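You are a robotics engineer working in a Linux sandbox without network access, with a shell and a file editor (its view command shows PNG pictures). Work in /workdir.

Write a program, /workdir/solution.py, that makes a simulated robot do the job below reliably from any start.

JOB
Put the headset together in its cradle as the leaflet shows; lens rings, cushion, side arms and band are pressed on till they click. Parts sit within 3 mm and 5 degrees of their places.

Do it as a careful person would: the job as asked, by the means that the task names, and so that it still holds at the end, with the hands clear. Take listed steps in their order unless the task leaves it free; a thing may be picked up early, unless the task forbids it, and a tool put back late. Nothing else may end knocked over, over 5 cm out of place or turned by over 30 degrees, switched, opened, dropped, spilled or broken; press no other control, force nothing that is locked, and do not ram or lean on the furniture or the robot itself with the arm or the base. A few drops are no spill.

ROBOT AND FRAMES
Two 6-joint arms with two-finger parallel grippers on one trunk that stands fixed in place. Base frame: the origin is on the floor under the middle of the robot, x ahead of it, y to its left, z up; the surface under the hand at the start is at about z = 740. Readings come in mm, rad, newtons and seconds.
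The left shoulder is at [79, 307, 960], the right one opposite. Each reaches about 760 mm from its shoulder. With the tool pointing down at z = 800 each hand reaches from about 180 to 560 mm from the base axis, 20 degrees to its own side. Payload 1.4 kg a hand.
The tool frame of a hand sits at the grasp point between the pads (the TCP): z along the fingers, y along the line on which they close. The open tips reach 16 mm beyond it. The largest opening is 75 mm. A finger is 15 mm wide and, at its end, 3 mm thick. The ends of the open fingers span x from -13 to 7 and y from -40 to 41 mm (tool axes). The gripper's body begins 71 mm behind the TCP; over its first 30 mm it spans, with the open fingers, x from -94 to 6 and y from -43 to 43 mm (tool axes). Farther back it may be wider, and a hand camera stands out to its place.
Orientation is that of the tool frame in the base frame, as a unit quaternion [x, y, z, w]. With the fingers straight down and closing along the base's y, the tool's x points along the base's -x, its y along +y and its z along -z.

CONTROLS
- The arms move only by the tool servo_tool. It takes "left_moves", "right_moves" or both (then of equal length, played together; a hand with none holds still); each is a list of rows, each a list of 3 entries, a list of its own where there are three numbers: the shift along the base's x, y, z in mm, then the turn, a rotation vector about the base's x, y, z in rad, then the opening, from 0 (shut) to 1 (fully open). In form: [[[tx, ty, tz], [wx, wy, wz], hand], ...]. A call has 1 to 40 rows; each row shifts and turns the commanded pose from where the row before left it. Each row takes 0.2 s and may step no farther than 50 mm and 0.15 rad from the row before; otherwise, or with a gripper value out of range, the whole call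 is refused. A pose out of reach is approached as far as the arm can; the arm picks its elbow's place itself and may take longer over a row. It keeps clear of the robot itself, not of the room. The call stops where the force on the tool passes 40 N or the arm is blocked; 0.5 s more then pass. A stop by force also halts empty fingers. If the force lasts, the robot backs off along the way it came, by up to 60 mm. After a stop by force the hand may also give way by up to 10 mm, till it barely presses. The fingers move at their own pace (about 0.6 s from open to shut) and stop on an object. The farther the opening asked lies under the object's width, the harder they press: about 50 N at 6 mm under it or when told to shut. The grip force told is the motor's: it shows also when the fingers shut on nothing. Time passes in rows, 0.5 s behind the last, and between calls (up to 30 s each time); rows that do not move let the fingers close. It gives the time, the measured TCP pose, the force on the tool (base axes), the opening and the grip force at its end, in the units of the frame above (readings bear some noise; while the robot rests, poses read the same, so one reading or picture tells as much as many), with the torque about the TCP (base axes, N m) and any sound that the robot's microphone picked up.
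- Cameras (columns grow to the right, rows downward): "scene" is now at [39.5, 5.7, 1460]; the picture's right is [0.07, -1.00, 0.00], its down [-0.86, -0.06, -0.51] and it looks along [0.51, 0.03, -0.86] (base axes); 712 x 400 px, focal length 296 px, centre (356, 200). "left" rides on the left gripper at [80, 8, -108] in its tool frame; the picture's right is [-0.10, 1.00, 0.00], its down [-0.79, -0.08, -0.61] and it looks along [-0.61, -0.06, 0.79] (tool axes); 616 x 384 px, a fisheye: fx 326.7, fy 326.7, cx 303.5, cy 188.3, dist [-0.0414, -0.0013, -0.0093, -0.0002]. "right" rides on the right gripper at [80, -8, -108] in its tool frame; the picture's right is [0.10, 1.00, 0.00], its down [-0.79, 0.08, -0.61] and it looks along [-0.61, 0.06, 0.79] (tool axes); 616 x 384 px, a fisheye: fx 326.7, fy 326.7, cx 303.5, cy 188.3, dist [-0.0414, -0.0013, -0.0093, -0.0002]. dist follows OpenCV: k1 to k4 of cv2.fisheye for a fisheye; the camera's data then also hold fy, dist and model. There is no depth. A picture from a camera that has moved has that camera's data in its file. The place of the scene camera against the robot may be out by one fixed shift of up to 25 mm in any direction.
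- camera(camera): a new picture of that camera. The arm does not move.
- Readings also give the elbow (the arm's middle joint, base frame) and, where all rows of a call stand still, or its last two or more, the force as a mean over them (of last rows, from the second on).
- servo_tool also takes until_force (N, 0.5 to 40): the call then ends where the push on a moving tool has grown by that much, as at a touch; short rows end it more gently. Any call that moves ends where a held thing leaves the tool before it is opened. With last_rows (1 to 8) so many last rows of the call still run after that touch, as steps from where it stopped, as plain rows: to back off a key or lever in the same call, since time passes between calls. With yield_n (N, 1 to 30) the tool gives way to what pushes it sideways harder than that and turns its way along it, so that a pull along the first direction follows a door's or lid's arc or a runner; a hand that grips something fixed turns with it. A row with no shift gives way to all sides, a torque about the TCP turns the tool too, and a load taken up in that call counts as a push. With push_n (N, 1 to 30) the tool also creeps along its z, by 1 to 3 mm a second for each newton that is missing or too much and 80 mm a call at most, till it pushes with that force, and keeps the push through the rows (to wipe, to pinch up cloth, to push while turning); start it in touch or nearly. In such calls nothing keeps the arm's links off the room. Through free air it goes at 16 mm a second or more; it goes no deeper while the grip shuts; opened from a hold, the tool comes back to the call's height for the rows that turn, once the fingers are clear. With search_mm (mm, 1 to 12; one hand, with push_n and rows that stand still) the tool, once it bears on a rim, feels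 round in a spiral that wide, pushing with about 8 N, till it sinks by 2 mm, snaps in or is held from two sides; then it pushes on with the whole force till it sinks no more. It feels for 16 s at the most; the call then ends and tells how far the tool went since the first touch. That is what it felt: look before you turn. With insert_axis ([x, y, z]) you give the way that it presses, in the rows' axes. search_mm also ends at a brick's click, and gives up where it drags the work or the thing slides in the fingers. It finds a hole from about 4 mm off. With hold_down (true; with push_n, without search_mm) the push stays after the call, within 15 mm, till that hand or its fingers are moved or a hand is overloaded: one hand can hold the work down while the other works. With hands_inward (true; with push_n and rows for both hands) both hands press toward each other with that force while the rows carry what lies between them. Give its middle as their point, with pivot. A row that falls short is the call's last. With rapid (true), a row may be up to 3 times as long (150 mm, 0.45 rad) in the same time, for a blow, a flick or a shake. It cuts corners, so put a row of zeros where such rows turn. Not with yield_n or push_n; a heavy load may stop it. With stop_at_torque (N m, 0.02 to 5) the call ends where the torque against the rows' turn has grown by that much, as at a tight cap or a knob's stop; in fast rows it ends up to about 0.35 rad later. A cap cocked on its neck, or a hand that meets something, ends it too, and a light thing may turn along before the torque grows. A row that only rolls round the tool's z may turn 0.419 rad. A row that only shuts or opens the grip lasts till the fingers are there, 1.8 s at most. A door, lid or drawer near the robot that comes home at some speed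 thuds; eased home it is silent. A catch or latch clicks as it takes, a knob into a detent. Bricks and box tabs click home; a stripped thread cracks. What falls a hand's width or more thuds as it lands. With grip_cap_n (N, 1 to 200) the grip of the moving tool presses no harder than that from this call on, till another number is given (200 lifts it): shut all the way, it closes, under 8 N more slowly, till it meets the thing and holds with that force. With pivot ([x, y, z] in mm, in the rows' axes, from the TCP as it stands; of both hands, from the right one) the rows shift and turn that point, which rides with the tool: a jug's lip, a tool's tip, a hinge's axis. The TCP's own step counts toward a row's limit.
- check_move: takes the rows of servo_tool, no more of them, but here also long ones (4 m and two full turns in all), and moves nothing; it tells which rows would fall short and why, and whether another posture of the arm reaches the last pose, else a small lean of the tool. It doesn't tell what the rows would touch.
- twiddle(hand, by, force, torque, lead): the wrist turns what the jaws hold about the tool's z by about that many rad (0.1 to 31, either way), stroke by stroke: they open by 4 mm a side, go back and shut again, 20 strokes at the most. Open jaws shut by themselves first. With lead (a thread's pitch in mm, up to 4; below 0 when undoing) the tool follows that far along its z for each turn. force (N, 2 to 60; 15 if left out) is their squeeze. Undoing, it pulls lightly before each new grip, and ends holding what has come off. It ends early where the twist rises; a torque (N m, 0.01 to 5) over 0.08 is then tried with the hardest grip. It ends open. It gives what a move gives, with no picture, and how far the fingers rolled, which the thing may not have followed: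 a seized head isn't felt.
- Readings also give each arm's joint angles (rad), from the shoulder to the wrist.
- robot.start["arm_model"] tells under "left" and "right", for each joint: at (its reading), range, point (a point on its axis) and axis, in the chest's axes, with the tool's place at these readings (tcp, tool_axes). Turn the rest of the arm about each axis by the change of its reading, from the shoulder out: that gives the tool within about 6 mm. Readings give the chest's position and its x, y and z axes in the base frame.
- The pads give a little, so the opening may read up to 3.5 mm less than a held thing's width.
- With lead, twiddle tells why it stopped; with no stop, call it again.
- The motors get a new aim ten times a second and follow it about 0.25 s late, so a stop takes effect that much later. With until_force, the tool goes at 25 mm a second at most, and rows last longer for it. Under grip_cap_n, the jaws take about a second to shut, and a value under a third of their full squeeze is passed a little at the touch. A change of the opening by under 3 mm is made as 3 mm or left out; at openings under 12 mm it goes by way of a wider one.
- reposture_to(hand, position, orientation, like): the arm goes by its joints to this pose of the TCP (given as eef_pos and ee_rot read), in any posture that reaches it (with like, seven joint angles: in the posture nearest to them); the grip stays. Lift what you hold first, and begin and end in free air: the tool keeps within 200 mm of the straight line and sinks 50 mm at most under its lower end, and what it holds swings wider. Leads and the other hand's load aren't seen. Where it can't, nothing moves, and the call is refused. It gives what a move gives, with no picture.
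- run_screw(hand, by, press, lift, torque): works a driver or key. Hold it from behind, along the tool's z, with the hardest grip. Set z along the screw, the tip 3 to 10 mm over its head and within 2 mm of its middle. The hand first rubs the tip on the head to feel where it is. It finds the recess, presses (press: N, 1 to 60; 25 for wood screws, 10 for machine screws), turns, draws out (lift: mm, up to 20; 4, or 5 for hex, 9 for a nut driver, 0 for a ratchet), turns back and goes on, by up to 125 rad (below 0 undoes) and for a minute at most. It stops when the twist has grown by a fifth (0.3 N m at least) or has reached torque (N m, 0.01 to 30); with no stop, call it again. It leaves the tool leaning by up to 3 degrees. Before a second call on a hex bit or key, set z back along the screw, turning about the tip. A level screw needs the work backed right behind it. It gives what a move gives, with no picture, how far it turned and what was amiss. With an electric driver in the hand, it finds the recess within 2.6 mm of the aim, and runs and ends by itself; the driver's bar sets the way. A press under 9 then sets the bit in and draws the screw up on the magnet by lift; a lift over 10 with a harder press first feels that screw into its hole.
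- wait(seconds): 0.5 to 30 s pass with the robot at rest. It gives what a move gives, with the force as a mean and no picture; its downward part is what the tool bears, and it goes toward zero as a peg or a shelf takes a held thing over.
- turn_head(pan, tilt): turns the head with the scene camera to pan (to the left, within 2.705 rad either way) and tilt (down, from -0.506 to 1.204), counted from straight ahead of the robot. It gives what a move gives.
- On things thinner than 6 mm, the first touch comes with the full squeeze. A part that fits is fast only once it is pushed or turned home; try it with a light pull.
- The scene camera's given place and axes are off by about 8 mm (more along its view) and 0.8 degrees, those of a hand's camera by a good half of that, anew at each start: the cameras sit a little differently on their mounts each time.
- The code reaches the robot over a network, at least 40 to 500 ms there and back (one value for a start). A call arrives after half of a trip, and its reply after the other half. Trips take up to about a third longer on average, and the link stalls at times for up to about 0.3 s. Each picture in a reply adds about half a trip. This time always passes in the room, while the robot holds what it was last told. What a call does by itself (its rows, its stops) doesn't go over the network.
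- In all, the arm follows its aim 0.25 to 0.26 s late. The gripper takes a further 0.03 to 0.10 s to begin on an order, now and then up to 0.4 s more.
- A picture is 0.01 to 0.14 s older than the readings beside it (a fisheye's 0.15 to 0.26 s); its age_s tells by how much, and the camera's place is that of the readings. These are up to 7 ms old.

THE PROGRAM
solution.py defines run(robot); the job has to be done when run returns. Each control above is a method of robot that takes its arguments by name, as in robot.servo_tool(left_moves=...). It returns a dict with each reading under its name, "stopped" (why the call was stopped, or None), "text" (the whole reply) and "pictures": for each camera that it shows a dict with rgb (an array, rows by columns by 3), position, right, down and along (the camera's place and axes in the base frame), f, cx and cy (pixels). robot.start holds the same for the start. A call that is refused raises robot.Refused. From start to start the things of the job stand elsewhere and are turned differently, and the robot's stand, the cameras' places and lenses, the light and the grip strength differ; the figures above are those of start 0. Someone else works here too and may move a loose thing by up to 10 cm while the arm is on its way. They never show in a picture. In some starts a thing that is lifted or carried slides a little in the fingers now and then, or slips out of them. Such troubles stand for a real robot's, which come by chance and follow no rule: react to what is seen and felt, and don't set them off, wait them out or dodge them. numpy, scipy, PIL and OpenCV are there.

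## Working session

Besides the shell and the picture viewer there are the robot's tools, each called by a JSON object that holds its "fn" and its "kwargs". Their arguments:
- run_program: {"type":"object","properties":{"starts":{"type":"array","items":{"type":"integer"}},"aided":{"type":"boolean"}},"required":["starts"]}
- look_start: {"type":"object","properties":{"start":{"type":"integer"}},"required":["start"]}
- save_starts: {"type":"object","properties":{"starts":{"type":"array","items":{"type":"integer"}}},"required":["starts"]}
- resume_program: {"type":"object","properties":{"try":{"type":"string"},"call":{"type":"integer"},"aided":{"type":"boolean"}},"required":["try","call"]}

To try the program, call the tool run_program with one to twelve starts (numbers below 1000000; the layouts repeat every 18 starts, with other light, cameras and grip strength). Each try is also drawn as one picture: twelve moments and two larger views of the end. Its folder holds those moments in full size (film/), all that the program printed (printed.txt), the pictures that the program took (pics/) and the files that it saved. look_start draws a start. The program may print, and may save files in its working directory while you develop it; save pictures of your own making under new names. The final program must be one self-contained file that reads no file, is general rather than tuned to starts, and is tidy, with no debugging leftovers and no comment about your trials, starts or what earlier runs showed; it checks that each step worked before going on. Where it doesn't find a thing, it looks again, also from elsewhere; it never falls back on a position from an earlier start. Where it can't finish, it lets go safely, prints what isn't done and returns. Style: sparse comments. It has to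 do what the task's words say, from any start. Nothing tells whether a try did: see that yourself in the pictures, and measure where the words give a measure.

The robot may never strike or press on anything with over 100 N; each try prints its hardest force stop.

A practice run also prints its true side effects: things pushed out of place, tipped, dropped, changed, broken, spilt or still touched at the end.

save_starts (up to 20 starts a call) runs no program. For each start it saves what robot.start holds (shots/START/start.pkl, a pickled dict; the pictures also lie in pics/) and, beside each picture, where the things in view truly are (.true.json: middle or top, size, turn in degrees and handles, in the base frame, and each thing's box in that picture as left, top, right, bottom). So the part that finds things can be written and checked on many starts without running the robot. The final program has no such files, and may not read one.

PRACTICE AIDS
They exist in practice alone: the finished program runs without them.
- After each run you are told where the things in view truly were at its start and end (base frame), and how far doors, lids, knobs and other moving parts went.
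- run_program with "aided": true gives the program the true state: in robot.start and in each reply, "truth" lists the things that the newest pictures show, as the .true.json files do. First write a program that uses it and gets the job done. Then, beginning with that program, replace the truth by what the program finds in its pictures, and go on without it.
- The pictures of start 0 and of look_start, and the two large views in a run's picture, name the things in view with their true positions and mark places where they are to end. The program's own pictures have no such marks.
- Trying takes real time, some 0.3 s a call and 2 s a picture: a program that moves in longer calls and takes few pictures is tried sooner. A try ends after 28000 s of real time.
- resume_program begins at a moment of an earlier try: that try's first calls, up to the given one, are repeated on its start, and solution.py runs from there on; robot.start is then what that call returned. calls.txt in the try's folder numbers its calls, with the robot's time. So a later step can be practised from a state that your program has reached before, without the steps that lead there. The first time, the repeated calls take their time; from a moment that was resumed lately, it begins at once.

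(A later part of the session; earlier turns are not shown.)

```bash
cd /workdir && cat src/d_arm.py src/e_plan.py
```

```text
from c_vision import *
#CUT

# ---------------------------------------------------------------- arms

OPEN = 75.0
PARK = np.array([1.3, -0.2, 1.75, 1.45, 0, 0])
MOUNT = {'left': pose([80, 7.9, -107.6], Rotation.from_rotvec([-0.496, -0.548, 1.603])),
         'right': pose([80, -7.9, -107.6], Rotation.from_rotvec([-0.534, -0.485, 1.417]))}

# The true tool is off its reading by joint offsets and a shift, by a part that varies with posture, and by play.
OFFSET_DOUBT = np.diag(np.r_[np.array([2.5, 1, 1.2, 2, 2.2, 2]) * DEG, 15, 15, 3] ** 2)
BEND_DOUBT, PLAY_DOUBT = spread(2.5, 0.5), spread(0.5, 0.15)


def nearness(a, b):
    return np.exp(-0.5 * (((a[:, None] - b) / [0.9, 0.5, 0.6, 0.8, 0.8, 1.2]) ** 2).sum(-1))


def finger_points(width):
    z = np.array([15.5, 11, 6, 0, -7, -15, -25, -37, -49, -60])
    back, inner, outer = (np.interp(z, FINGER[:, 0], FINGER[:, k]) for k in (1, 2, 3))
    front = np.full(len(z), 6.6)
    rows = [(front, inner), (front, outer), (back, inner), (back, inner + 2.8), ((front + back) / 2, (inner + outer) / 2 + 1.4)]
    one = np.vstack([np.c_[x, y + width / 2, z] for x, y in rows])
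    return np.vstack([one, one * [1, -1, 1]])


# Spheres (x, y, z, radius) round the gripper's body, its camera and the wrist.
HAND = np.array([(x, y, -82, 17) for x in (-80, -56, -32, -8) for y in (-32, -11, 11, 32)] +
                [(-44, 0, -125, 45), (-44, 0, -165, 42), (15, 0, -120, 20), (50, 0, -120, 20), (88, 0, -119, 27)])


class Arm:
    def __init__(self, robot, name):
        self.robot, self.name, self.sign = robot, name, 1 if name == 'left' else -1
        axis = robot.start['arm_model'][name]['point'][0]
        self.shoulder = shift(np.add(robot.start['chest position'], [axis[0], axis[1], 0]))
        self.park = PARK * [self.sign, 1, 1, 1, 1, 1]
        self.tool = Body(None, np.eye(4))
        self.eye = Body(None, MOUNT[name], self.tool)
        self.offsets, self.sightings, self.held = np.zeros(9), [], None
        self.opening, self.width = OPEN, -9.
        self.read(robot.start)

    def read(self, reply):
        self.reply = reply
        self.reading = pose(reply[self.name + '_eef_pos'], Rotation.from_quat(reply[self.name + '_ee_rot']))
        self.q = joints(inv(self.shoulder) @ self.reading)
        self.tool.pose = nudge(self.forward(self.q), self.bend(self.q))
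        if abs(reply[self.name + '_width'] - self.width) > 0.2:
            self.width = reply[self.name + '_width']
            self.tool.mesh = Mesh(hand_solids(self.width, self.sign), 1.5)

    def forward(self, q):
        return shift(self.offsets[6:]) @ self.shoulder @ links(q + self.offsets[:6])[-1]

    def solve(self, T):
        return joints(inv(shift(self.offsets[6:]) @ self.shoulder) @ T) - self.offsets[:6]

    def aim(self, T):
        return self.solve(nudge(T, -self.bend(self.solve(T))))

    def sensitivity(self, Q):
        J = jacobian(Q + self.offsets[:6])
        return np.concatenate([J, np.broadcast_to(np.eye(6, 3), (len(Q), 6, 3))], -1).reshape(-1, 9)

    def bend(self, q):
        if not self.sightings:
            return np.zeros(6)
        near = nearness(q[None], np.array([s[0] for s in self.sightings]))[0]
        return BEND_DOUBT @ (near @ self.weights) + near[-1] ** 4 * PLAY_DOUBT @ self.weights[-1]

    def kernel(self, Q):
        J = self.sensitivity(Q)
        return J @ OFFSET_DOUBT @ J.T + np.kron(nearness(Q, Q), BEND_DOUBT) + np.kron(np.eye(len(Q)), PLAY_DOUBT)

    def doubt(self):
        """Covariance of the tool's true pose where the arm now stands."""
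        K = self.kernel(np.array([self.q] + [s[0] for s in self.sightings]))
        return K[:6, :6] - K[:6, 6:] @ self.gain @ K[6:, :6] if self.sightings else K

    def learn(self, weight, pull):
        """Takes in a sighting of the tool's true pose, as in Gaussian process regression."""
        self.sightings = self.sightings[-59:] + [(self.q, self.tool.pose, weight, pull)]
        Q, seen, weights, pulls = (np.array(x) for x in zip(*self.sightings))
        W = block_diag(*weights)
        for _ in range(2):
            J = self.sensitivity(Q)
            spreader = inv(W @ self.kernel(Q) + np.eye(len(W)))
            alpha = spreader @ (W @ (gap(self.forward(Q), seen).ravel() + J @ self.offsets) + pulls.ravel())
            self.offsets = OFFSET_DOUBT @ J.T @ alpha
        self.gain, self.weights = spreader @ W, alpha.reshape(-1, 6)
        self.read(self.reply)

    def spheres(self, q, width):
        """Spheres round the fingers, then round the rest of the hand and the arm, for many postures."""
        frames = [shift(self.offsets[6:]) @ self.shoulder @ F for F in links(q + self.offsets[:6])]
        fingers = finger_points(width)
        shoulder, elbow, wrist = (frames[k][..., None, :3, 3] for k in (1, 2, 3))
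        t = np.linspace(0, 1, 6)[:, None]
        centres = [apply(frames[-1], np.vstack([fingers, HAND[:, :3]])), elbow + t * (wrist - elbow),
                   shoulder + t[2:5] * (elbow - shoulder)]
        return np.concatenate(centres, -2), np.r_[np.zeros(len(fingers)), HAND[:, 3], np.full(9, 45)]

    def play(self, path, **options):
        """Runs the arm through these postures, one to a row."""
        T = links(np.vstack([self.q, path]))[-1]
        rows = [[e[:3].tolist(), e[3:].tolist(), self.opening / OPEN] for e in gap(T[:-1], T[1:])]
        for i in range(0, len(rows), 40):
            self.read(self.robot.servo_tool(**{self.name + '_moves': rows[i:i + 40]}, **options))
            if self.reply['stopped']:
                break
        return self.reply['stopped']

    def line(self, T, step=8., **options):
        e = gap(self.tool.pose, T)
        n = int(max(norm(e[:3]) / step, norm(e[3:]) / 0.06)) + 1
        return self.play([self.aim(nudge(self.tool.pose, e * t)) for t in np.arange(1, n + 1) / n], **options)

    def settle(self, T, points, tolerance, slack=1.5, tries=5):
        """Works against the joints' friction till these points of the tool are where pose T puts them."""
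        for _ in range(tries):
            miss = apply(T, points) - apply(self.tool.pose, points)
            low = miss[:, 2].mean()
            if norm(miss[:, :2]).max() < tolerance and np.abs(miss[:, 2]).max() < slack:
                return True
            if self.line(shift(0, 0, -low * (abs(low) < slack / 2)) @ T):
                break
        return False

    def grip(self, opening, rows=1, **options):
        self.opening = float(np.clip(opening, 0, OPEN))
        return self.play([self.q] * rows, **options)


def room(q):
    """How far postures are from the nearest joint limit, in rad."""
    return np.minimum(q - LOW - [0, 0, 0.3, 0, 0, 0], HIGH - q).min(-1)


def strain(q):
    """A cost for postures near the limits, a stretched arm above all."""
    return 0.15 / (np.maximum(room(q), 0) + 0.1) + 0.5 / np.maximum(q[..., 2] - KINK, 0.1) ** 2


def box_distance(points, T, size):
    d = np.abs(apply(inv(T), points)) - (size[0] - size[3], size[1] - size[3], size[2])
    side = norm(np.maximum(d[..., :2], 0)) + np.minimum(np.maximum(d[..., 0], d[..., 1]), 0) - size[3]
    return np.hypot(np.maximum(side, 0), np.maximum(d[..., 2], 0)) + np.minimum(np.maximum(side, d[..., 2]), 0)


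BENCH = box(150, 430, 0, 905)


class Obstacles:
    """The table, the robot's bench, things, and the other arm in some postures. The fingers may touch one thing."""

    def __init__(self, things, other=None, postures=None, touch=None):
        self.boxes = [(b.pose @ T, size, b is touch) for b in things for T, size in b.kind.boxes] + [(*BENCH, False)]
        self.balls = np.zeros((0, 4))
        if other:
            centres, radii = other.spheres(np.atleast_2d(other.q if postures is None else postures), other.width)
            keep = (radii > 0) | (np.arange(len(radii)) % 3 == 0)
            self.balls = np.vstack([np.c_[c[keep], np.maximum(radii[keep], 5)] for c in centres])

    def distance(self, points, radii=0., fingers=0, pad=0.):
        """The least distance of each set of spheres, of which the first few are fingers; exact up to 60 mm."""
        radii = np.broadcast_to(radii, points.shape[1])
        least = np.minimum((points[..., 2] - radii).min(1) - TABLE, 60)
        low, high = (points - radii[:, None]).min(1), (points + radii[:, None]).max(1)

        def near(middle, extent):
            return np.flatnonzero(norm(np.maximum(np.maximum(low - middle, middle - high) - extent, 0)) < least)

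        for T, size, touched in self.boxes:
            i, k = near(T[:3, 3], np.abs(T[:3, :3]) @ size[:3]), fingers * touched
            least[i] = np.minimum(least[i], (box_distance(points[i, k:], T, size) - radii[k:]).min(1, initial=60))
        for ball in self.balls:
            i = near(ball[:3], ball[3] + pad)
            least[i] = np.minimum(least[i], (norm(points[i] - ball[:3]) - radii).min(1) - ball[3] - pad)
        return least

    def clearance(self, arm, q, width, load=None):
        centres, radii = arm.spheres(q, width)
        least = self.distance(centres, radii, (radii == 0).sum(), 15)
        own = norm(centres[:, :-9] - arm.shoulder[:3, 3]) - radii[:-9] - 70
        if load is not None:
            least = np.minimum(least, self.distance(apply(arm.forward(q), load), pad=15))
        return np.minimum(least, own.min(1))


def route(arm, goal, obstacles, margin):
    """Postures, one to a row, that lead to the goal clear of the obstacles, slowly where they are near."""
    load = arm.held and apply(arm.held.local, arm.held.mesh.P[::len(arm.held.mesh.P) // 120 + 1])
    width = max(arm.width, arm.opening)
    ends = obstacles.clearance(arm, np.array([arm.q, goal]), width, load)

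    def lifted(q, a):
        return np.clip(q + a * np.array([0, -1, 0.25, 0.75, 0, 0]), np.minimum(q, LOW + 0.1), np.maximum(q, HIGH - 0.1))

    def dense(corners, step):
        Q = np.vstack([np.linspace(a, b, 40) for a, b in zip(corners, corners[1:])])
        e = gap(*(lambda T: (T[:-1], T[1:]))(links(Q)[-1]))
        s = np.r_[0, np.cumsum(np.maximum(norm(e[:, :3]), 280 * norm(e[:, 3:])) + 1e-9)]
        t = np.linspace(0, s[-1], int(s[-1] / step) + 2)
        return np.stack([np.interp(t, s, x) for x in Q.T], -1), t

    rng = np.random.default_rng(0)
    lifts = (0, 0.08, 0.16, 0.3, 0.5)
    ways = [[arm.q, lifted(arm.q, a), lifted(goal, b), goal] for a in lifts for b in lifts]
    ways.sort(key=lambda way: np.abs(np.diff(way, axis=0)).sum())
    for k in range(150):
        a, b = rng.choice(lifts[:3], 2)
        via = lifted((arm.q + goal) / 2, rng.uniform(0, 0.7)) + rng.normal(size=6) * (0.1 + k / 400)
        ways.append([arm.q, lifted(arm.q, a), np.clip(via, LOW + 0.4, HIGH - 0.1), lifted(goal, b), goal])
    for way in ways:
        Q, s = dense(way, 12)
        clear = obstacles.clearance(arm, Q, width, load)
        if (clear >= np.minimum(margin, np.minimum(ends[0] + 0.15 * s, ends[1] + 0.15 * (s[-1] - s)) - 1)).all():
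            pace = np.minimum(np.clip(0.7 * clear, 7, 36), 10 + 0.5 * np.minimum(s, s[-1] - s))
            time = np.r_[0, np.cumsum(np.diff(s) / np.minimum(pace[1:], pace[:-1]))]
            rows = np.linspace(0, time[-1], int(time[-1]) + 2)[1:]
            return np.stack([np.interp(rows, time, x) for x in Q.T], -1)
from d_arm import *
#CUT

# ---------------------------------------------------------------- grasps and views

DOWN = turn('y', np.pi)


def low_grasp(x, y, heading, tilt):
    """Fingers on either side of a low wall, leaning along it, their tips just above its foot."""
    z = 2.5 + 3.5 * np.cos(tilt) + max(5.1 * np.sin(tilt), -7.1 * np.sin(tilt))
    return shift(x, y, z) @ turn('z', heading) @ turn('y', -tilt) @ DOWN @ shift(-1.5, 0, -12)


def ring_grasps():
    return [(low_grasp(0, 0, 0, t * DEG), 46.8, (t / 30) ** 2) for t in range(-25, 46, 5)]


def rim_grasps(width):
    wall = grow(RIM, -3.55)
    sites = [(*(wall[i] + wall[i + 1]) / 2, np.arctan2(*(wall[i + 1] - wall[i])[::-1]), 0.) for i in (28, 30)]
    sites += [(x, y, 0., 0.3) for x, y in ((0, 41.45), (-38, -41.45), (38, -41.45))]
    for sx, sy, a in [(sx, sy, a * DEG) for sx in (-1, 1) for sy in (-1, 1) for a in (25, 45, 65)]:
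        n = np.array([sx * np.cos(a), sy * np.sin(a)])
        sites.append((*(np.array([53.1 * sx, 17.1 * sy]) + 24.35 * n), np.arctan2(n[0], -n[1]), 1.2))
    return [(low_grasp(x, y, heading + flip, t * DEG), width, cost + (t / 30) ** 2)
            for x, y, heading, cost in sites for flip in (0, np.pi) for t in range(-20, 46, 5)]


def grasps_round(site, depth, width, cost):
    return [(site @ turn('y', -t * DEG) @ DOWN @ shift(1, 0, -depth), width, cost + (t / 70) ** 2)
            for t in np.arange(-135, 136, 7.5)]


class Handling:
    """How a part is taken and put on: its grasps, how wide the fingers open, and how deep it engages."""

    def __init__(self, grasps, gape, engage, guides, press):
        self.grasps, self.widths, self.costs = (np.array(x) for x in zip(*grasps))
        self.gape, self.engage, self.guides, self.press = gape, engage, np.array(guides, float), press


PINS = [(-PIN, 0, 0), (PIN, 0, 0)]
HANDLING = {
    RING: Handling(ring_grasps(), 14, 9.2, [(0, -20, 0), (0, 20, 0)], 25),
    SPACER: Handling(rim_grasps(7.1), 16, 21, PINS, 8),
    CUSHION: Handling(rim_grasps(9.), 16, 9, PINS, 25),
    SIDE_ARM: Handling(grasps_round(shift(0, 0, 82) @ turn('z', np.pi / 2), 5, 8.8, 0) +
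                       grasps_round(shift(0, 0, 82), 5, 24.1, 0.5) + grasps_round(shift(0, 0, 82), 12.5, 24.1, 2),
                       14, 25, [(0, -9, 0), (0, 9, 0)], 25),
    BAND: Handling(grasps_round(shift(0, 0, 97), 5, 42.6, 0) +
                   [g for flip in (1, -1) for g in grasps_round(shift(0, 0, 89) @ turn('x', flip * np.pi / 2), 3, 39, 2)],
                   18, 28, [(-94.4, 0, 0), (94.4, 0, 0)], 25)}


def withdrawn(kind, T):
    """The tool's pose just clear of a part that it grasps at T."""
    if kind in (SIDE_ARM, BAND):
        return T @ shift(0, 0, -55)
    return shift(0, 0, 22 + kind.mesh.V[:, 2].max()) @ T


def rate_tools(arm, kind, tools, widths, obstacles, gape, rise):
    """The cost of each tool pose on a part, with the way in and the lift; infinite where it can't be done."""
    back = withdrawn(kind, tools)
    Q = arm.solve(np.stack([tools, 0.7 * tools + 0.3 * back, back, shift(0, 0, rise) @ tools]))
    cost = np.where(room(Q).min(0) > 0.05, strain(Q).max(0), np.inf)
    for width in np.unique(widths):
        ok = np.isfinite(cost) & (widths == width)
        if ok.any():
            centres, radii = arm.spheres(Q[:, ok].reshape(-1, 6), width + gape)
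            tips = (radii == 0) & (np.arange(len(radii)) % 10 < 5)
            tight, wide = (obstacles.distance(centres[:, k], radii[k], (radii[k] == 0).sum()).reshape(4, -1).min(0)
                           for k in (tips, ~tips))
            cost[ok] += np.where((tight > 1) & (wide > 6), 2 / np.maximum(tight, 1) + 12 / np.maximum(wide, 1), np.inf)
    return cost


def rate(arm, part, T, index, obstacles, gape, rise):
    """The cost of each of these grasps on the part at pose T, and the tool's pose for it."""
    handling = HANDLING[part.kind]
    tools = T @ part.kind.alike[:, None] @ handling.grasps[index]
    cost = rate_tools(arm, part.kind, tools, handling.widths[index], obstacles, gape, rise)
    best = cost.argmin(0), np.arange(len(index))
    return cost[best], tools[best]


def viewpoints(arm, points, obstacles, blockers, distances, merit):
    """Postures from which the hand camera sees these points, best first; merit rates the direction of the view."""
    az, el, distance, roll = (x.ravel() for x in np.meshgrid(np.arange(-180, 180, 15) * DEG, np.arange(20, 71, 10) * DEG,
                                                             distances, np.arange(-90, 91, 22.5) * DEG))
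    ahead = np.c_[np.cos(el) * np.cos(az), np.cos(el) * np.sin(az), -np.sin(el)]
    eyes = shift(points.mean(0) - distance[:, None] * ahead) @ turn('z', az) @ turn('y', np.pi / 2 + el) @ \
        turn('z', roll + np.pi / 2) @ turn('x', -0.22)
    Q = arm.solve(eyes @ inv(arm.eye.local))
    seen = apply(inv(eyes), points)
    framed = (np.abs(seen[..., 0]) < 0.85 * seen[..., 2]) & (np.abs(seen[..., 1]) < 0.55 * seen[..., 2])
    i = np.flatnonzero((room(Q) > 0.1) & framed.all(1))
    cost = 0.4 * strain(Q[i]) + distance[i] / 100 + 0.1 * np.abs(Q[i] - arm.q).sum(1) - merit(ahead[i])
    i, cost = i[np.argsort(cost)[:500]], np.sort(cost)[:500]
    clear = obstacles.clearance(arm, Q[i], OPEN)
    i, cost, clear = i[clear > 22], cost[clear > 22], clear[clear > 22]
    t = np.linspace(0.12, 0.95, 14)[:, None, None, None]
    sight = points + t * (eyes[i, None, :3, 3] - points)
    free = blockers.distance(np.moveaxis(sight, 0, 2).reshape(-1, len(t), 3)).reshape(len(i), len(points)) > 2
    return Q[i[np.argsort(cost + 15 / clear + 4 * (1 - free.mean(1)))]]
```

```bash
cd /workdir && cat src/f_job.py dev/runner.py dev/ov.py
```

```text
from e_plan import *
#CUT

# ---------------------------------------------------------------- the job

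STANDING = np.eye(4)
EVERYWHERE = [(x, y) for x in np.arange(220, 900, 64) for y in np.arange(-704, 750, 64)]
HEAD_DOUBT = spread(14, 0.8)
SEATS = [(RING, [shift(x, LENS[1], FACE) for x in (-LENS[0], LENS[0])]),
         (SPACER, [shift(0, 0, FACE)]),
         (CUSHION, [shift(0, 0, FACE + 12)]),
         (SIDE_ARM, [shift(x, 0, 54.3 - PLUG) for x in (-SOCKET, SOCKET)]),
         (BAND, [shift(0, 0, 54.3 - PLUG + TONGUE)])]


def note(*args):
    pass


def around(body, radius):
    steps = np.arange(-3, 4) * 56.
    return [body.pose[:2, 3] + (x, y) for x in steps for y in steps if np.hypot(x, y) <= radius]


def overlap(a, b):
    points = apply(a.pose, a.mesh.P[::5])
    return np.mean(np.min([box_distance(points, b.pose @ T, size) for T, size in b.kind.boxes], 0) < -1) > 0.2


def find(picture, kind, spots, scene, doubt, lies=(STANDING,)):
    """The pose at which a thing of this kind best explains the picture, or None."""
    best = 1.25, None
    for lie in lies:
        bodies = [(merit, Body(kind, T)) for merit, T in scan(picture, kind, lie, spots) if merit > 0.5]
        for merit, body in [x for x in bodies if not any(b.kind and overlap(x[1], b) for b in scene)][:3]:
            jiggle([Outline(picture, body, scene + [body])], body, doubt, body.pose)
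            fit = Fit({body: doubt})
            for reaches in ((5, 3), (2, 2)):
                outline = Outline(picture, body, scene + [body])
                fit.refine([outline], reaches)
            share, count = support([outline])
            note('   find', kind.name, round(merit, 2), round(share, 2), count, body.pose[:3, 3])
            if count > 12 and merit + share > best[0]:
                best = merit + share, body.pose
    return best[1]


class Job:
    def __init__(self, robot):
        self.robot = robot
        self.arms = [Arm(robot, 'left'), Arm(robot, 'right')]
        self.things, self.visor = [], None
        self.head_error = np.eye(4)

    def other(self, arm):
        return self.arms[arm is self.arms[0]]

    def scene(self, *without):
        return [b for b in self.things if not any(x in without for x in b.chain())] + [a.tool for a in self.arms]

    def obstacles(self, arm, touch=None):
        return Obstacles([b for b in self.things if b is not arm.held], self.other(arm), touch=touch)

    def travel(self, arm, goal, touch=None):
        for margin in (28, 14):
            path = route(arm, goal, self.obstacles(arm, touch), margin)
            if path is not None:
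                if arm.play(path):
                    raise Trouble(f'the {arm.name} arm was stopped on its way: {arm.reply["stopped"]}')
                return
        raise Trouble(f'no free way for the {arm.name} arm')

    def park(self, arm):
        if np.abs(arm.q - arm.park).max() > 0.15:
            self.travel(arm, arm.park)

    def picture(self, arm):
        return Picture(self.robot.camera(camera=arm.name)['pictures'][arm.name], arm.eye)

    # ---- seeing

    def head_picture(self, pan=0., tilt=1.):
        self.robot.turn_head(pan=pan, tilt=tilt)
        data = self.robot.camera(camera='scene')['pictures']['scene']
        given = pose(data['position'], Rotation.from_matrix(np.c_[data['right'], data['down'], data['along']]))
        return Picture(data, Body(None, self.head_error, Body(None, given)))

    def survey(self):
        for arm in self.arms:
            self.park(arm)
        wanted = [VISOR, LEAFLET, SPACER, CUSHION, BAND, FULL_BLOCK, REST, RING, RING]
        picture = self.head_picture()
        for kind in list(wanted):
            T = find(picture, kind, EVERYWHERE, self.scene(), spread([4, 4, 8], [0.7, 0.7, 4]))
            if T is not None:
                wanted.remove(kind)
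                self.things.append(Body(BLOCK if kind is FULL_BLOCK else kind, T))
                if kind is FULL_BLOCK:
                    self.things += [Body(SIDE_ARM, slot, self.things[-1]) for slot in SLOTS]
        if wanted:
            note('not found', [k.name for k in wanted])
        self.visor = self.things[0]
        loose = [b for b in self.things if b.parent is None]
        rise = np.median([b.pose[2, 3] - TABLE for b in loose])
        for b in loose:
            b.pose = shift(*b.pose[:2, 3], TABLE) @ turn('z', np.arctan2(b.pose[1, 0], b.pose[0, 0]))
        doubt = {picture.eye: HEAD_DOUBT, **{b: self.lying(b, 15, 5) for b in loose}}
        fit = Fit(doubt)
        for reaches in ((6, 4), (3, 2, 2)):
            outlines = [Outline(picture, b, self.scene()) for b in self.things]
            fit.refine(outlines, reaches)
        self.head_error = picture.eye.local
        self.seen([picture], outlines)

    def seen(self, pictures, outlines):
        pass

    def lying(self, body, mm, degrees):
        if body.kind is BAND:
            return spread([mm, mm, 3], [0.5, 2, degrees], body.pose)
        return spread([mm, mm, 0.2], [0.1, 0.1, degrees])

    def study(self, pictures, arms, extra=None, rough=()):
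        """Fits the hands and the things near them to these pictures; gives each thing's support and edge count."""
        scene = self.scene()
        doubt = {arm.tool: arm.doubt() for arm in arms}
        targets = [b for b in self.things if b.kind is not LEAFLET and
                   min(norm(b.middle - p.eye.pose[:3, 3]) for p in pictures) < 480]
        for b in targets:
            if b.parent is None and b is not self.visor:
                doubt[b] = self.lying(b, 6, 3)
            elif b.parent and b.parent.kind is BLOCK:
                doubt[b] = spread(0.4, [0.8, 0.8, 1.5])
            elif b.parent and b.parent.kind is None:
                doubt[b] = spread([2.5, 0.7, 2.5], [2, 4, 2], b.parent.pose)
        doubt.update(extra or {})
        before = {b: b.local for b in doubt}
        for body in rough:
            seen = [body] if body.kind else [self.visor]
            jiggle([Outline(p, b, scene) for p in pictures for b in seen if body.kind or p.eye.parent is body],
                   body, doubt[body], body.pose)
        fit = Fit(doubt)
        for reaches in ((7, 5, 4), (3, 2, 2)):
            outlines = [Outline(p, b, scene) for p in pictures for b in targets]
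            fit.refine(outlines, reaches)
            if reaches[0] > 3:
                targets = [b for b in targets if support([o for o in outlines if o.body is b])[0] > 0.35]
        result = {b: support([o for o in outlines if o.body is b]) for b in self.things}
        self.seen(pictures, outlines)
        for b in doubt:
            if b.kind and result[b][0] < 0.55:
                b.local = before[b]
        for arm in arms:
            arm.learn(*fit.lesson(arm.tool))
        note('  study', {b.kind.name[:6]: (round(s, 2), n) for b, (s, n) in result.items() if n},
             *[gap(before[a.tool], a.tool.pose) / [1, 1, 1, DEG, DEG, DEG] for a in arms])
        return result

    def view(self, arm, points, distances=(220, 270), merit=lambda ahead: 0., obstacles=None, blockers=None):
        obstacles = obstacles or self.obstacles(arm)
        for q in viewpoints(arm, points, obstacles, blockers or obstacles, distances, merit)[:4]:
            path = route(arm, q, self.obstacles(arm), 28)
            if path is not None:
                arm.play(path)
                return True
        return False

    def calibrate(self, arm):
        """Finds how the camera sits on the hand, from the fingers, and how the arm is off, from the visor."""
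        arm.opening = 40.
        self.travel(arm, arm.solve(shift(300, 330 * arm.sign, 980) @ turn('y', 0.3) @ DOWN))
        picture, doubt = self.picture(arm), spread([3, 3, 5], 0.2, arm.eye.pose)

        def fingers():
            outline = Outline(picture, arm.tool, [arm.tool])
            return [outline.only(outline.open & (outline.points[:, 2] > -55) & (outline.points[:, 0] > -55))]

        fit = Fit({arm.eye: doubt})
        jiggle(fingers(), arm.eye, doubt, arm.eye.pose)
        for reaches in ((6, 4), (3, 2, 2)):
            fit.refine(fingers(), reaches)
        self.seen([picture], fingers())
        note('mount', arm.name, gap(MOUNT[arm.name], arm.eye.local) / [1, 1, 1, DEG, DEG, DEG], support(fingers()))
        arm.opening = OPEN
        corners = apply(self.visor.pose, level(oblong(100, 50), 40))
        base = unit((self.visor.middle - arm.shoulder[:3, 3]) * [1, 1, 0])
        for swing, steep, distance in ((0, 0.9, 300), (0.6, 0.6, 240), (-0.6, 0.6, 240)):
            wish = apply(turn('z', swing), base * np.cos(steep)) - UP * np.sin(steep)
            if not self.view(arm, corners, [distance], lambda ahead: 15 * ahead @ wish):
                continue
            picture = self.picture(arm)
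            if not arm.sightings:
                T = find(picture, VISOR, around(self.visor, 85), [arm.tool], spread([8, 8, 12], [3, 3, 4]))
                if T is None:
                    continue
                arm.tool.pose = self.visor.pose @ inv(T) @ arm.tool.pose
            self.study([picture], [arm], rough=[arm.tool])
        note('offsets', arm.offsets[:6] / DEG, arm.offsets[6:])
        self.park(arm)

    def spot(self, arm, part):
        """Looks for a part near where it was last seen."""
        body = part.parent or part
        kind = body.kind
        if body is not part:
            riders = [moved(s, b.local) for b in self.things if b.parent is body for s in b.kind.solids]
            kind = Kind(kind.name, kind.solids + riders, [], kind.tone, 1)
        picture = self.picture(arm)
        T = find(picture, kind, around(body, 130), self.scene(body), spread([3, 3, 3], [1, 1, 4]))
        if T is None:
            return False
        T = shift(*T[:2, 3], body.pose[2, 3]) @ turn('z', np.arctan2(T[1, 0], T[0, 0]))
        body.pose = min(T @ body.kind.alike, key=lambda A: norm(gap(A, body.pose)[3:])) if body is part else T
        return self.study([picture], [arm])[part][0] > 0.55

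    # ---- handling

    def options(self, part, seats, arms):
        """Ways to take the part and put it on a seat at one go: (cost, arm, part, grasp, tool pose, seat)."""
        handling, found = HANDLING[part.kind], []
        index = np.arange(len(handling.grasps))
        for arm in arms:
            taking, tools = rate(arm, part, part.pose, index, Obstacles(self.things, touch=part), handling.gape, 28)
            for seat in seats:
                placed = Body(part.kind, self.visor.pose @ seat)
                obstacles = Obstacles([b for b in self.things if b is not part] + [placed], touch=placed)
                cost = taking + handling.costs + rate(arm, part, placed.pose, index, obstacles, 8, handling.engage + 18)[0]
                k = cost.argmin()
                found.append((cost[k], arm, part, k, tools[k], seat))
        return found

    def take(self, arm, part, k, tool):
        handling = HANDLING[part.kind]
        grip = inv(part.pose) @ tool
        arm.opening = handling.widths[k] + handling.gape
        self.travel(arm, arm.aim(withdrawn(part.kind, tool)))
        arm.grip(arm.opening)
        if self.study([self.picture(arm)], [arm], rough=[part])[part][0] < 0.55:
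            return False
        tool = part.pose @ grip
        tip = np.array([[0, 0, 12.]])
        arm.settle(withdrawn(part.kind, tool), tip, 2, 4, 2)
        back = withdrawn(part.kind, tool)
        arm.line(nudge(tool, 0.12 * gap(tool, back)))
        arm.settle(tool, tip, 1.2, 1.5, 4)
        note('  at grasp', gap(tool, arm.tool.pose) / [1, 1, 1, DEG, DEG, DEG], arm.reply[arm.name + '_contact_force'])
        arm.grip(0)
        note('  width', arm.width, handling.widths[k], arm.reply[arm.name + '_finger_force'], gap(tool, arm.tool.pose) / [1, 1, 1, DEG, DEG, DEG])
        part.ride(arm.tool)
        part.local = shift(0, -apply(part.local, apply(grip, np.zeros(3)))[1], 0) @ part.local
        arm.held = part
        expected = part.local
        arm.line(shift(0, 0, 30) @ arm.tool.pose, 5)
        note('  lifted', arm.width, arm.reply['stopped'])
        self.study([self.picture(arm)], [arm], rough=[part])
        note('  in hand', gap(expected, part.local) / [1, 1, 1, DEG, DEG, DEG])
        return True

    def put_on(self, arm, part, seat):
        handling, helper = HANDLING[part.kind], self.other(arm)
        placed = Body(part.kind, self.visor.pose @ seat)
        rest = [b for b in self.things if b is not part]
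        goals = placed.pose @ part.kind.alike
        cost = rate_tools(arm, part.kind, goals @ inv(part.local), np.full(len(goals), arm.width),
                          Obstacles(rest + [placed], touch=placed), 8, handling.engage + 18)
        goal = goals[cost.argmin()]
        note('  goal cost', cost.min())

        def above(height):
            return shift(0, 0, handling.engage + height) @ goal @ inv(part.local)

        postures = arm.aim(above(18)), arm.aim(above(-handling.engage)), arm.aim(withdrawn(part.kind, above(-handling.engage)))
        self.travel(arm, postures[0])
        own = unit(apply(goal, handling.guides.mean(0)) - apply(above(0), arm.eye.local[:3, 3]))
        marks = apply(shift(0, 0, handling.engage + 4) @ goal, handling.guides)
        watching = self.view(helper, marks, (190, 230, 280), lambda ahead: 3 * norm(np.cross(ahead, own)) + 2 * ahead[:, 2],
                             Obstacles(self.things, arm, postures), Obstacles(rest, arm, postures[:2]))
        note('  watching', watching, helper.q)
        arms = [arm, helper] if watching else [arm]
        for height in (18, 4, 4):
            arm.settle(above(height), apply(part.local, handling.guides), 0.7 if height < 10 else 3, 1.5 if height < 10 else 5)
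            note('  read miss', (apply(part.pose, handling.guides) - apply(above(height) @ part.local, handling.guides)).ravel())
            self.study([self.picture(a) for a in arms], arms, rough=[helper.tool, part] if height > 10 and watching else [])
            miss = apply(part.pose, handling.guides) - apply(above(height) @ part.local, handling.guides)
            note('  seen miss', miss.ravel(), gap(goal, part.pose)[3:] / DEG)
            if height < 10 and norm(miss[:, :2]).max() < 0.9:
                break
        self.push(arm, part, goal)
        self.study([self.picture(a) for a in arms], arms)
        note('  pushed', gap(goal, part.pose) / [1, 1, 1, DEG, DEG, DEG])
        arm.grip(arm.width + 10)
        note('  opened', gap(goal, part.pose) / [1, 1, 1, DEG, DEG, DEG])
        arm.held = None
        part.ride(self.visor)
        part.pose = goal
        arm.line(withdrawn(part.kind, arm.tool.pose), 6)
        result = self.study([self.picture(a) for a in arms], arms, {part: spread(2, 2)}, [part])
        note('  final', gap(goal, part.pose) / [1, 1, 1, DEG, DEG, DEG], result[part])

    def push(self, arm, part, goal):
        handling = HANDLING[part.kind]
        for force, rows in ((6, 8), (handling.press, 8)):
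            arm.play([arm.q] * rows, push_n=force, insert_axis=[0, 0, -1])
            note('  push', force, gap(goal, part.pose) / [1, 1, 1, DEG, DEG, DEG], arm.reply[arm.name + '_contact_force'], arm.reply['text'])

    def fit_next(self, kind, seats):
        parts = [b for b in self.things if b.kind is kind and b.parent is not self.visor]
        cost, arm, part, k, tool, seat = min((o for p in parts for o in self.options(p, seats, self.arms)), key=lambda o: o[0])
        note(kind.name, arm.name, cost, k)
        if cost > 99:
            raise Trouble('no plan')
        self.park(self.other(arm))
        arm.opening = OPEN
        self.view(arm, apply(part.pose, part.mesh.P[::len(part.mesh.P) // 12]), blockers=Obstacles([b for b in self.things if b is not part]))
        if not self.spot(arm, part):
            raise Trouble('lost')
        cost, arm, part, k, tool, seat = min(self.options(part, seats, [arm]), key=lambda o: o[0])
        if not self.take(arm, part, k, tool):
            raise Trouble('not taken')
        self.checkpoint('held')
        self.put_on(arm, part, seat)

    def checkpoint(self, tag):
        pass

    def free(self, kind, seats):
        taken = [b.local[:3, 3] for b in self.things if b.kind is kind and b.parent is self.visor]
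        return [s for s in seats if all(norm(s[:3, 3] - t) > 20 for t in taken)]

    def begin(self):
        self.survey()
        for arm in self.arms:
            self.calibrate(arm)

    def work(self):
        for kind, seats in SEATS:
            while self.free(kind, seats):
                self.checkpoint('next')
                self.fit_next(kind, self.free(kind, seats))
        for arm in self.arms:
            self.park(arm)


def run(robot):
    job = Job(robot)
    job.begin()
    job.work()
import os,sys,pickle,time,traceback,io
os.environ.setdefault('OMP_NUM_THREADS','1')
import numpy as np,cv2
import sol
from sol import *
np.set_printoptions(precision=1,suppress=True,linewidth=220,legacy='1.25')
class Rec:
    def __init__(s,robot,n0=0): s.robot=robot; s.start=robot.start; s.Refused=robot.Refused; s.log=[]; s.n=n0; s.truth=None; s.f=open('calls.pkl','wb'); pickle.dump(robot.start,s.f)
    def __getattr__(s,name):
        def call(**kw):
            s.n+=1
            r=getattr(s.robot,name)(**kw); pickle.dump((name,kw,r),s.f); s.f.flush()
            if r.get('truth'): s.truth=r['truth']
            return r
        return call
KINDS={k:v for k,v in vars(sol).items() if isinstance(v,Kind)}
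class P(pickle.Pickler):
    def persistent_id(s,o):
        if isinstance(o,Rec): return 'robot'
        for k,v in KINDS.items():
            if o is v: return k
            if o is v.mesh: return k+'.mesh'
def load(path,robot):
    class U(pickle.Unpickler):
        def persistent_load(s,i): return robot if i=='robot' else KINDS[i[:-5]].mesh if i.endswith('.mesh') else KINDS[i]
    return U(open(path,'rb')).load()
STATE=dict(rec=None,log=None,t0=time.time(),quiet=True)
def note(*a):
    line=f"[{STATE['rec'].n}] "+' '.join(f'{x:.2f}' if isinstance(x,float) else str(x) for x in a)
    print(line,file=STATE['log'],flush=True)
def overlay(p,outlines,s=2):
    im=cv2.resize((255*(np.clip(p.image,0,255)/255.)**0.8).astype(np.uint8),None,fx=s,fy=s,interpolation=cv2.INTER_CUBIC)
    for o in outlines:
        if o.picture is p and len(o.points):
            uv=p.project(apply(o.body.pose,o.points)); off,w=o.measure(uv,2)
            for u,ok in zip(uv,(np.abs(off)<1)&(w>0.25)): cv2.circle(im,tuple(((u+.5)*s-.5).round().astype(int)),1,(0,255,0) if ok else (255,0,0),-1)
    return im if p.k is None else im[::-1,::-1]
def seen(self,pictures,outlines):
    os.makedirs('ov',exist_ok=True)
    for i,p in enumerate(pictures): cv2.imwrite(f"ov/{STATE['rec'].n:03d}_{i}.jpg",np.ascontiguousarray(overlay(p,outlines)[...,::-1]))
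def checkpoint(self,tag):
    os.makedirs('ck',exist_ok=True); P(open(f"ck/{STATE['rec'].n:03d}.pkl",'wb')).dump(self); note('== checkpoint',tag,f"{time.time()-STATE['t0']:.0f}s real, {time.process_time():.0f}s cpu")
sol.note=note; Job.seen=seen; Job.checkpoint=checkpoint
def main(robot,resume=None,then=None):
    rec=STATE['rec']=Rec(robot,int(resume[-7:-4]) if resume else 0); STATE['log']=open('notes.txt','w')
    try:
        if resume: then(load(resume,rec))
        else: sol.run(rec)
    except Exception:
        note(traceback.format_exc()); print(traceback.format_exc()[-600:])
    note('end',f"{time.time()-STATE['t0']:.0f}s real, {time.process_time():.0f}s cpu")
import sys,glob,cv2,numpy as np
run=glob.glob(f'/workdir/runs/{sys.argv[1]}*')[0]; sc=float(sys.argv[2]); cols=int(sys.argv[3]); ims=[]
for n in sys.argv[4:]:
    for f in sorted(glob.glob(f'{run}/ov/{int(n.split("_")[0]):03d}_{n.split("_")[1] if "_" in n else "*"}.jpg')):
        im=cv2.resize(cv2.imread(f),None,fx=sc,fy=sc,interpolation=cv2.INTER_AREA); cv2.putText(im,f[-9:-4],(5,20),0,0.7,(0,255,255),2); ims.append(im)
H=max(i.shape[0] for i in ims); W=max(i.shape[1] for i in ims)
S=np.zeros((H*((len(ims)+cols-1)//cols),W*cols,3),np.uint8)
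for i,im in enumerate(ims): S[i//cols*H:i//cols*H+im.shape[0],i%cols*W:i%cols*W+im.shape[1]]=im
cv2.imwrite('/workdir/pics/s.png',S)
```

{"fn": "run_program", "kwargs": {"starts": [2]}}

```text
start 2: the program ran to its end; ended at 468 s after 231 calls; force stops 1, the hardest at 40 N; side effects: none; picture: runs/010_start2/film.png
truly, at the start (base frame, mm): spacer frame middle [568.0, 189.0, 746.0], turned -175.0 degrees; lens ring middle [360.0, 39.0, 747.0], turned 110.0 degrees; side arm middle [358.0, -235.0, 807.0], turned 23.0 degrees; lens ring middle [561.0, -260.0, 747.0], turned -85.0 degrees; side arm middle [400.0, -217.0, 807.0], turned 23.0 degrees; face cushion middle [572.0, 365.0, 754.0], turned -1.0 degrees; battery band middle [511.0, -438.0, 794.0], turned 88.0 degrees; slotted block middle [379.0, -226.0, 752.0], turned 23.0 degrees; band rest middle [540.0, -377.0, 751.0], turned 20.0 degrees; headset visor middle [500.0, 20.0, 783.0], turned -90.0 degrees
truly, at the end (base frame, mm): spacer frame middle [501.0, 19.0, 809.0], turned -90.0 degrees; side arm middle [600.0, -69.0, 758.0], turned 92.0 degrees; side arm middle [398.0, -218.0, 807.0], turned 23.0 degrees; face cushion middle [502.0, 24.0, 829.0], turned -88.0 degrees; battery band middle [511.0, -438.0, 794.0], turned 88.0 degrees; slotted block middle [377.0, -227.0, 752.0], turned 23.0 degrees; headset visor middle [501.0, 19.0, 783.0], turned -90.0 degrees; band rest middle [540.0, -377.0, 751.0], turned 20.0 degrees
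Traceback (most recent call last):
  File "/workdir/dev/runner.py", line 48, in main
    else: sol.run(rec)
          ~~~~~~~^^^^^
  File "/workdir/dev/sol.py", line 1284, in run
    job.work()
    ~~~~~~~~^^
  File "/workdir/dev/sol.py", line 1276, in work
    self.fit_next(kind, self.free(kind, seats))
    ~~~~~~~~~~~~~^^^^^^^^^^^^^^^^^^^^^^^^^^^^^^
  File "/workdir/dev/sol.py", line 1253, in fit_next
    raise Trouble('lost')
sol.Trouble: lost
```

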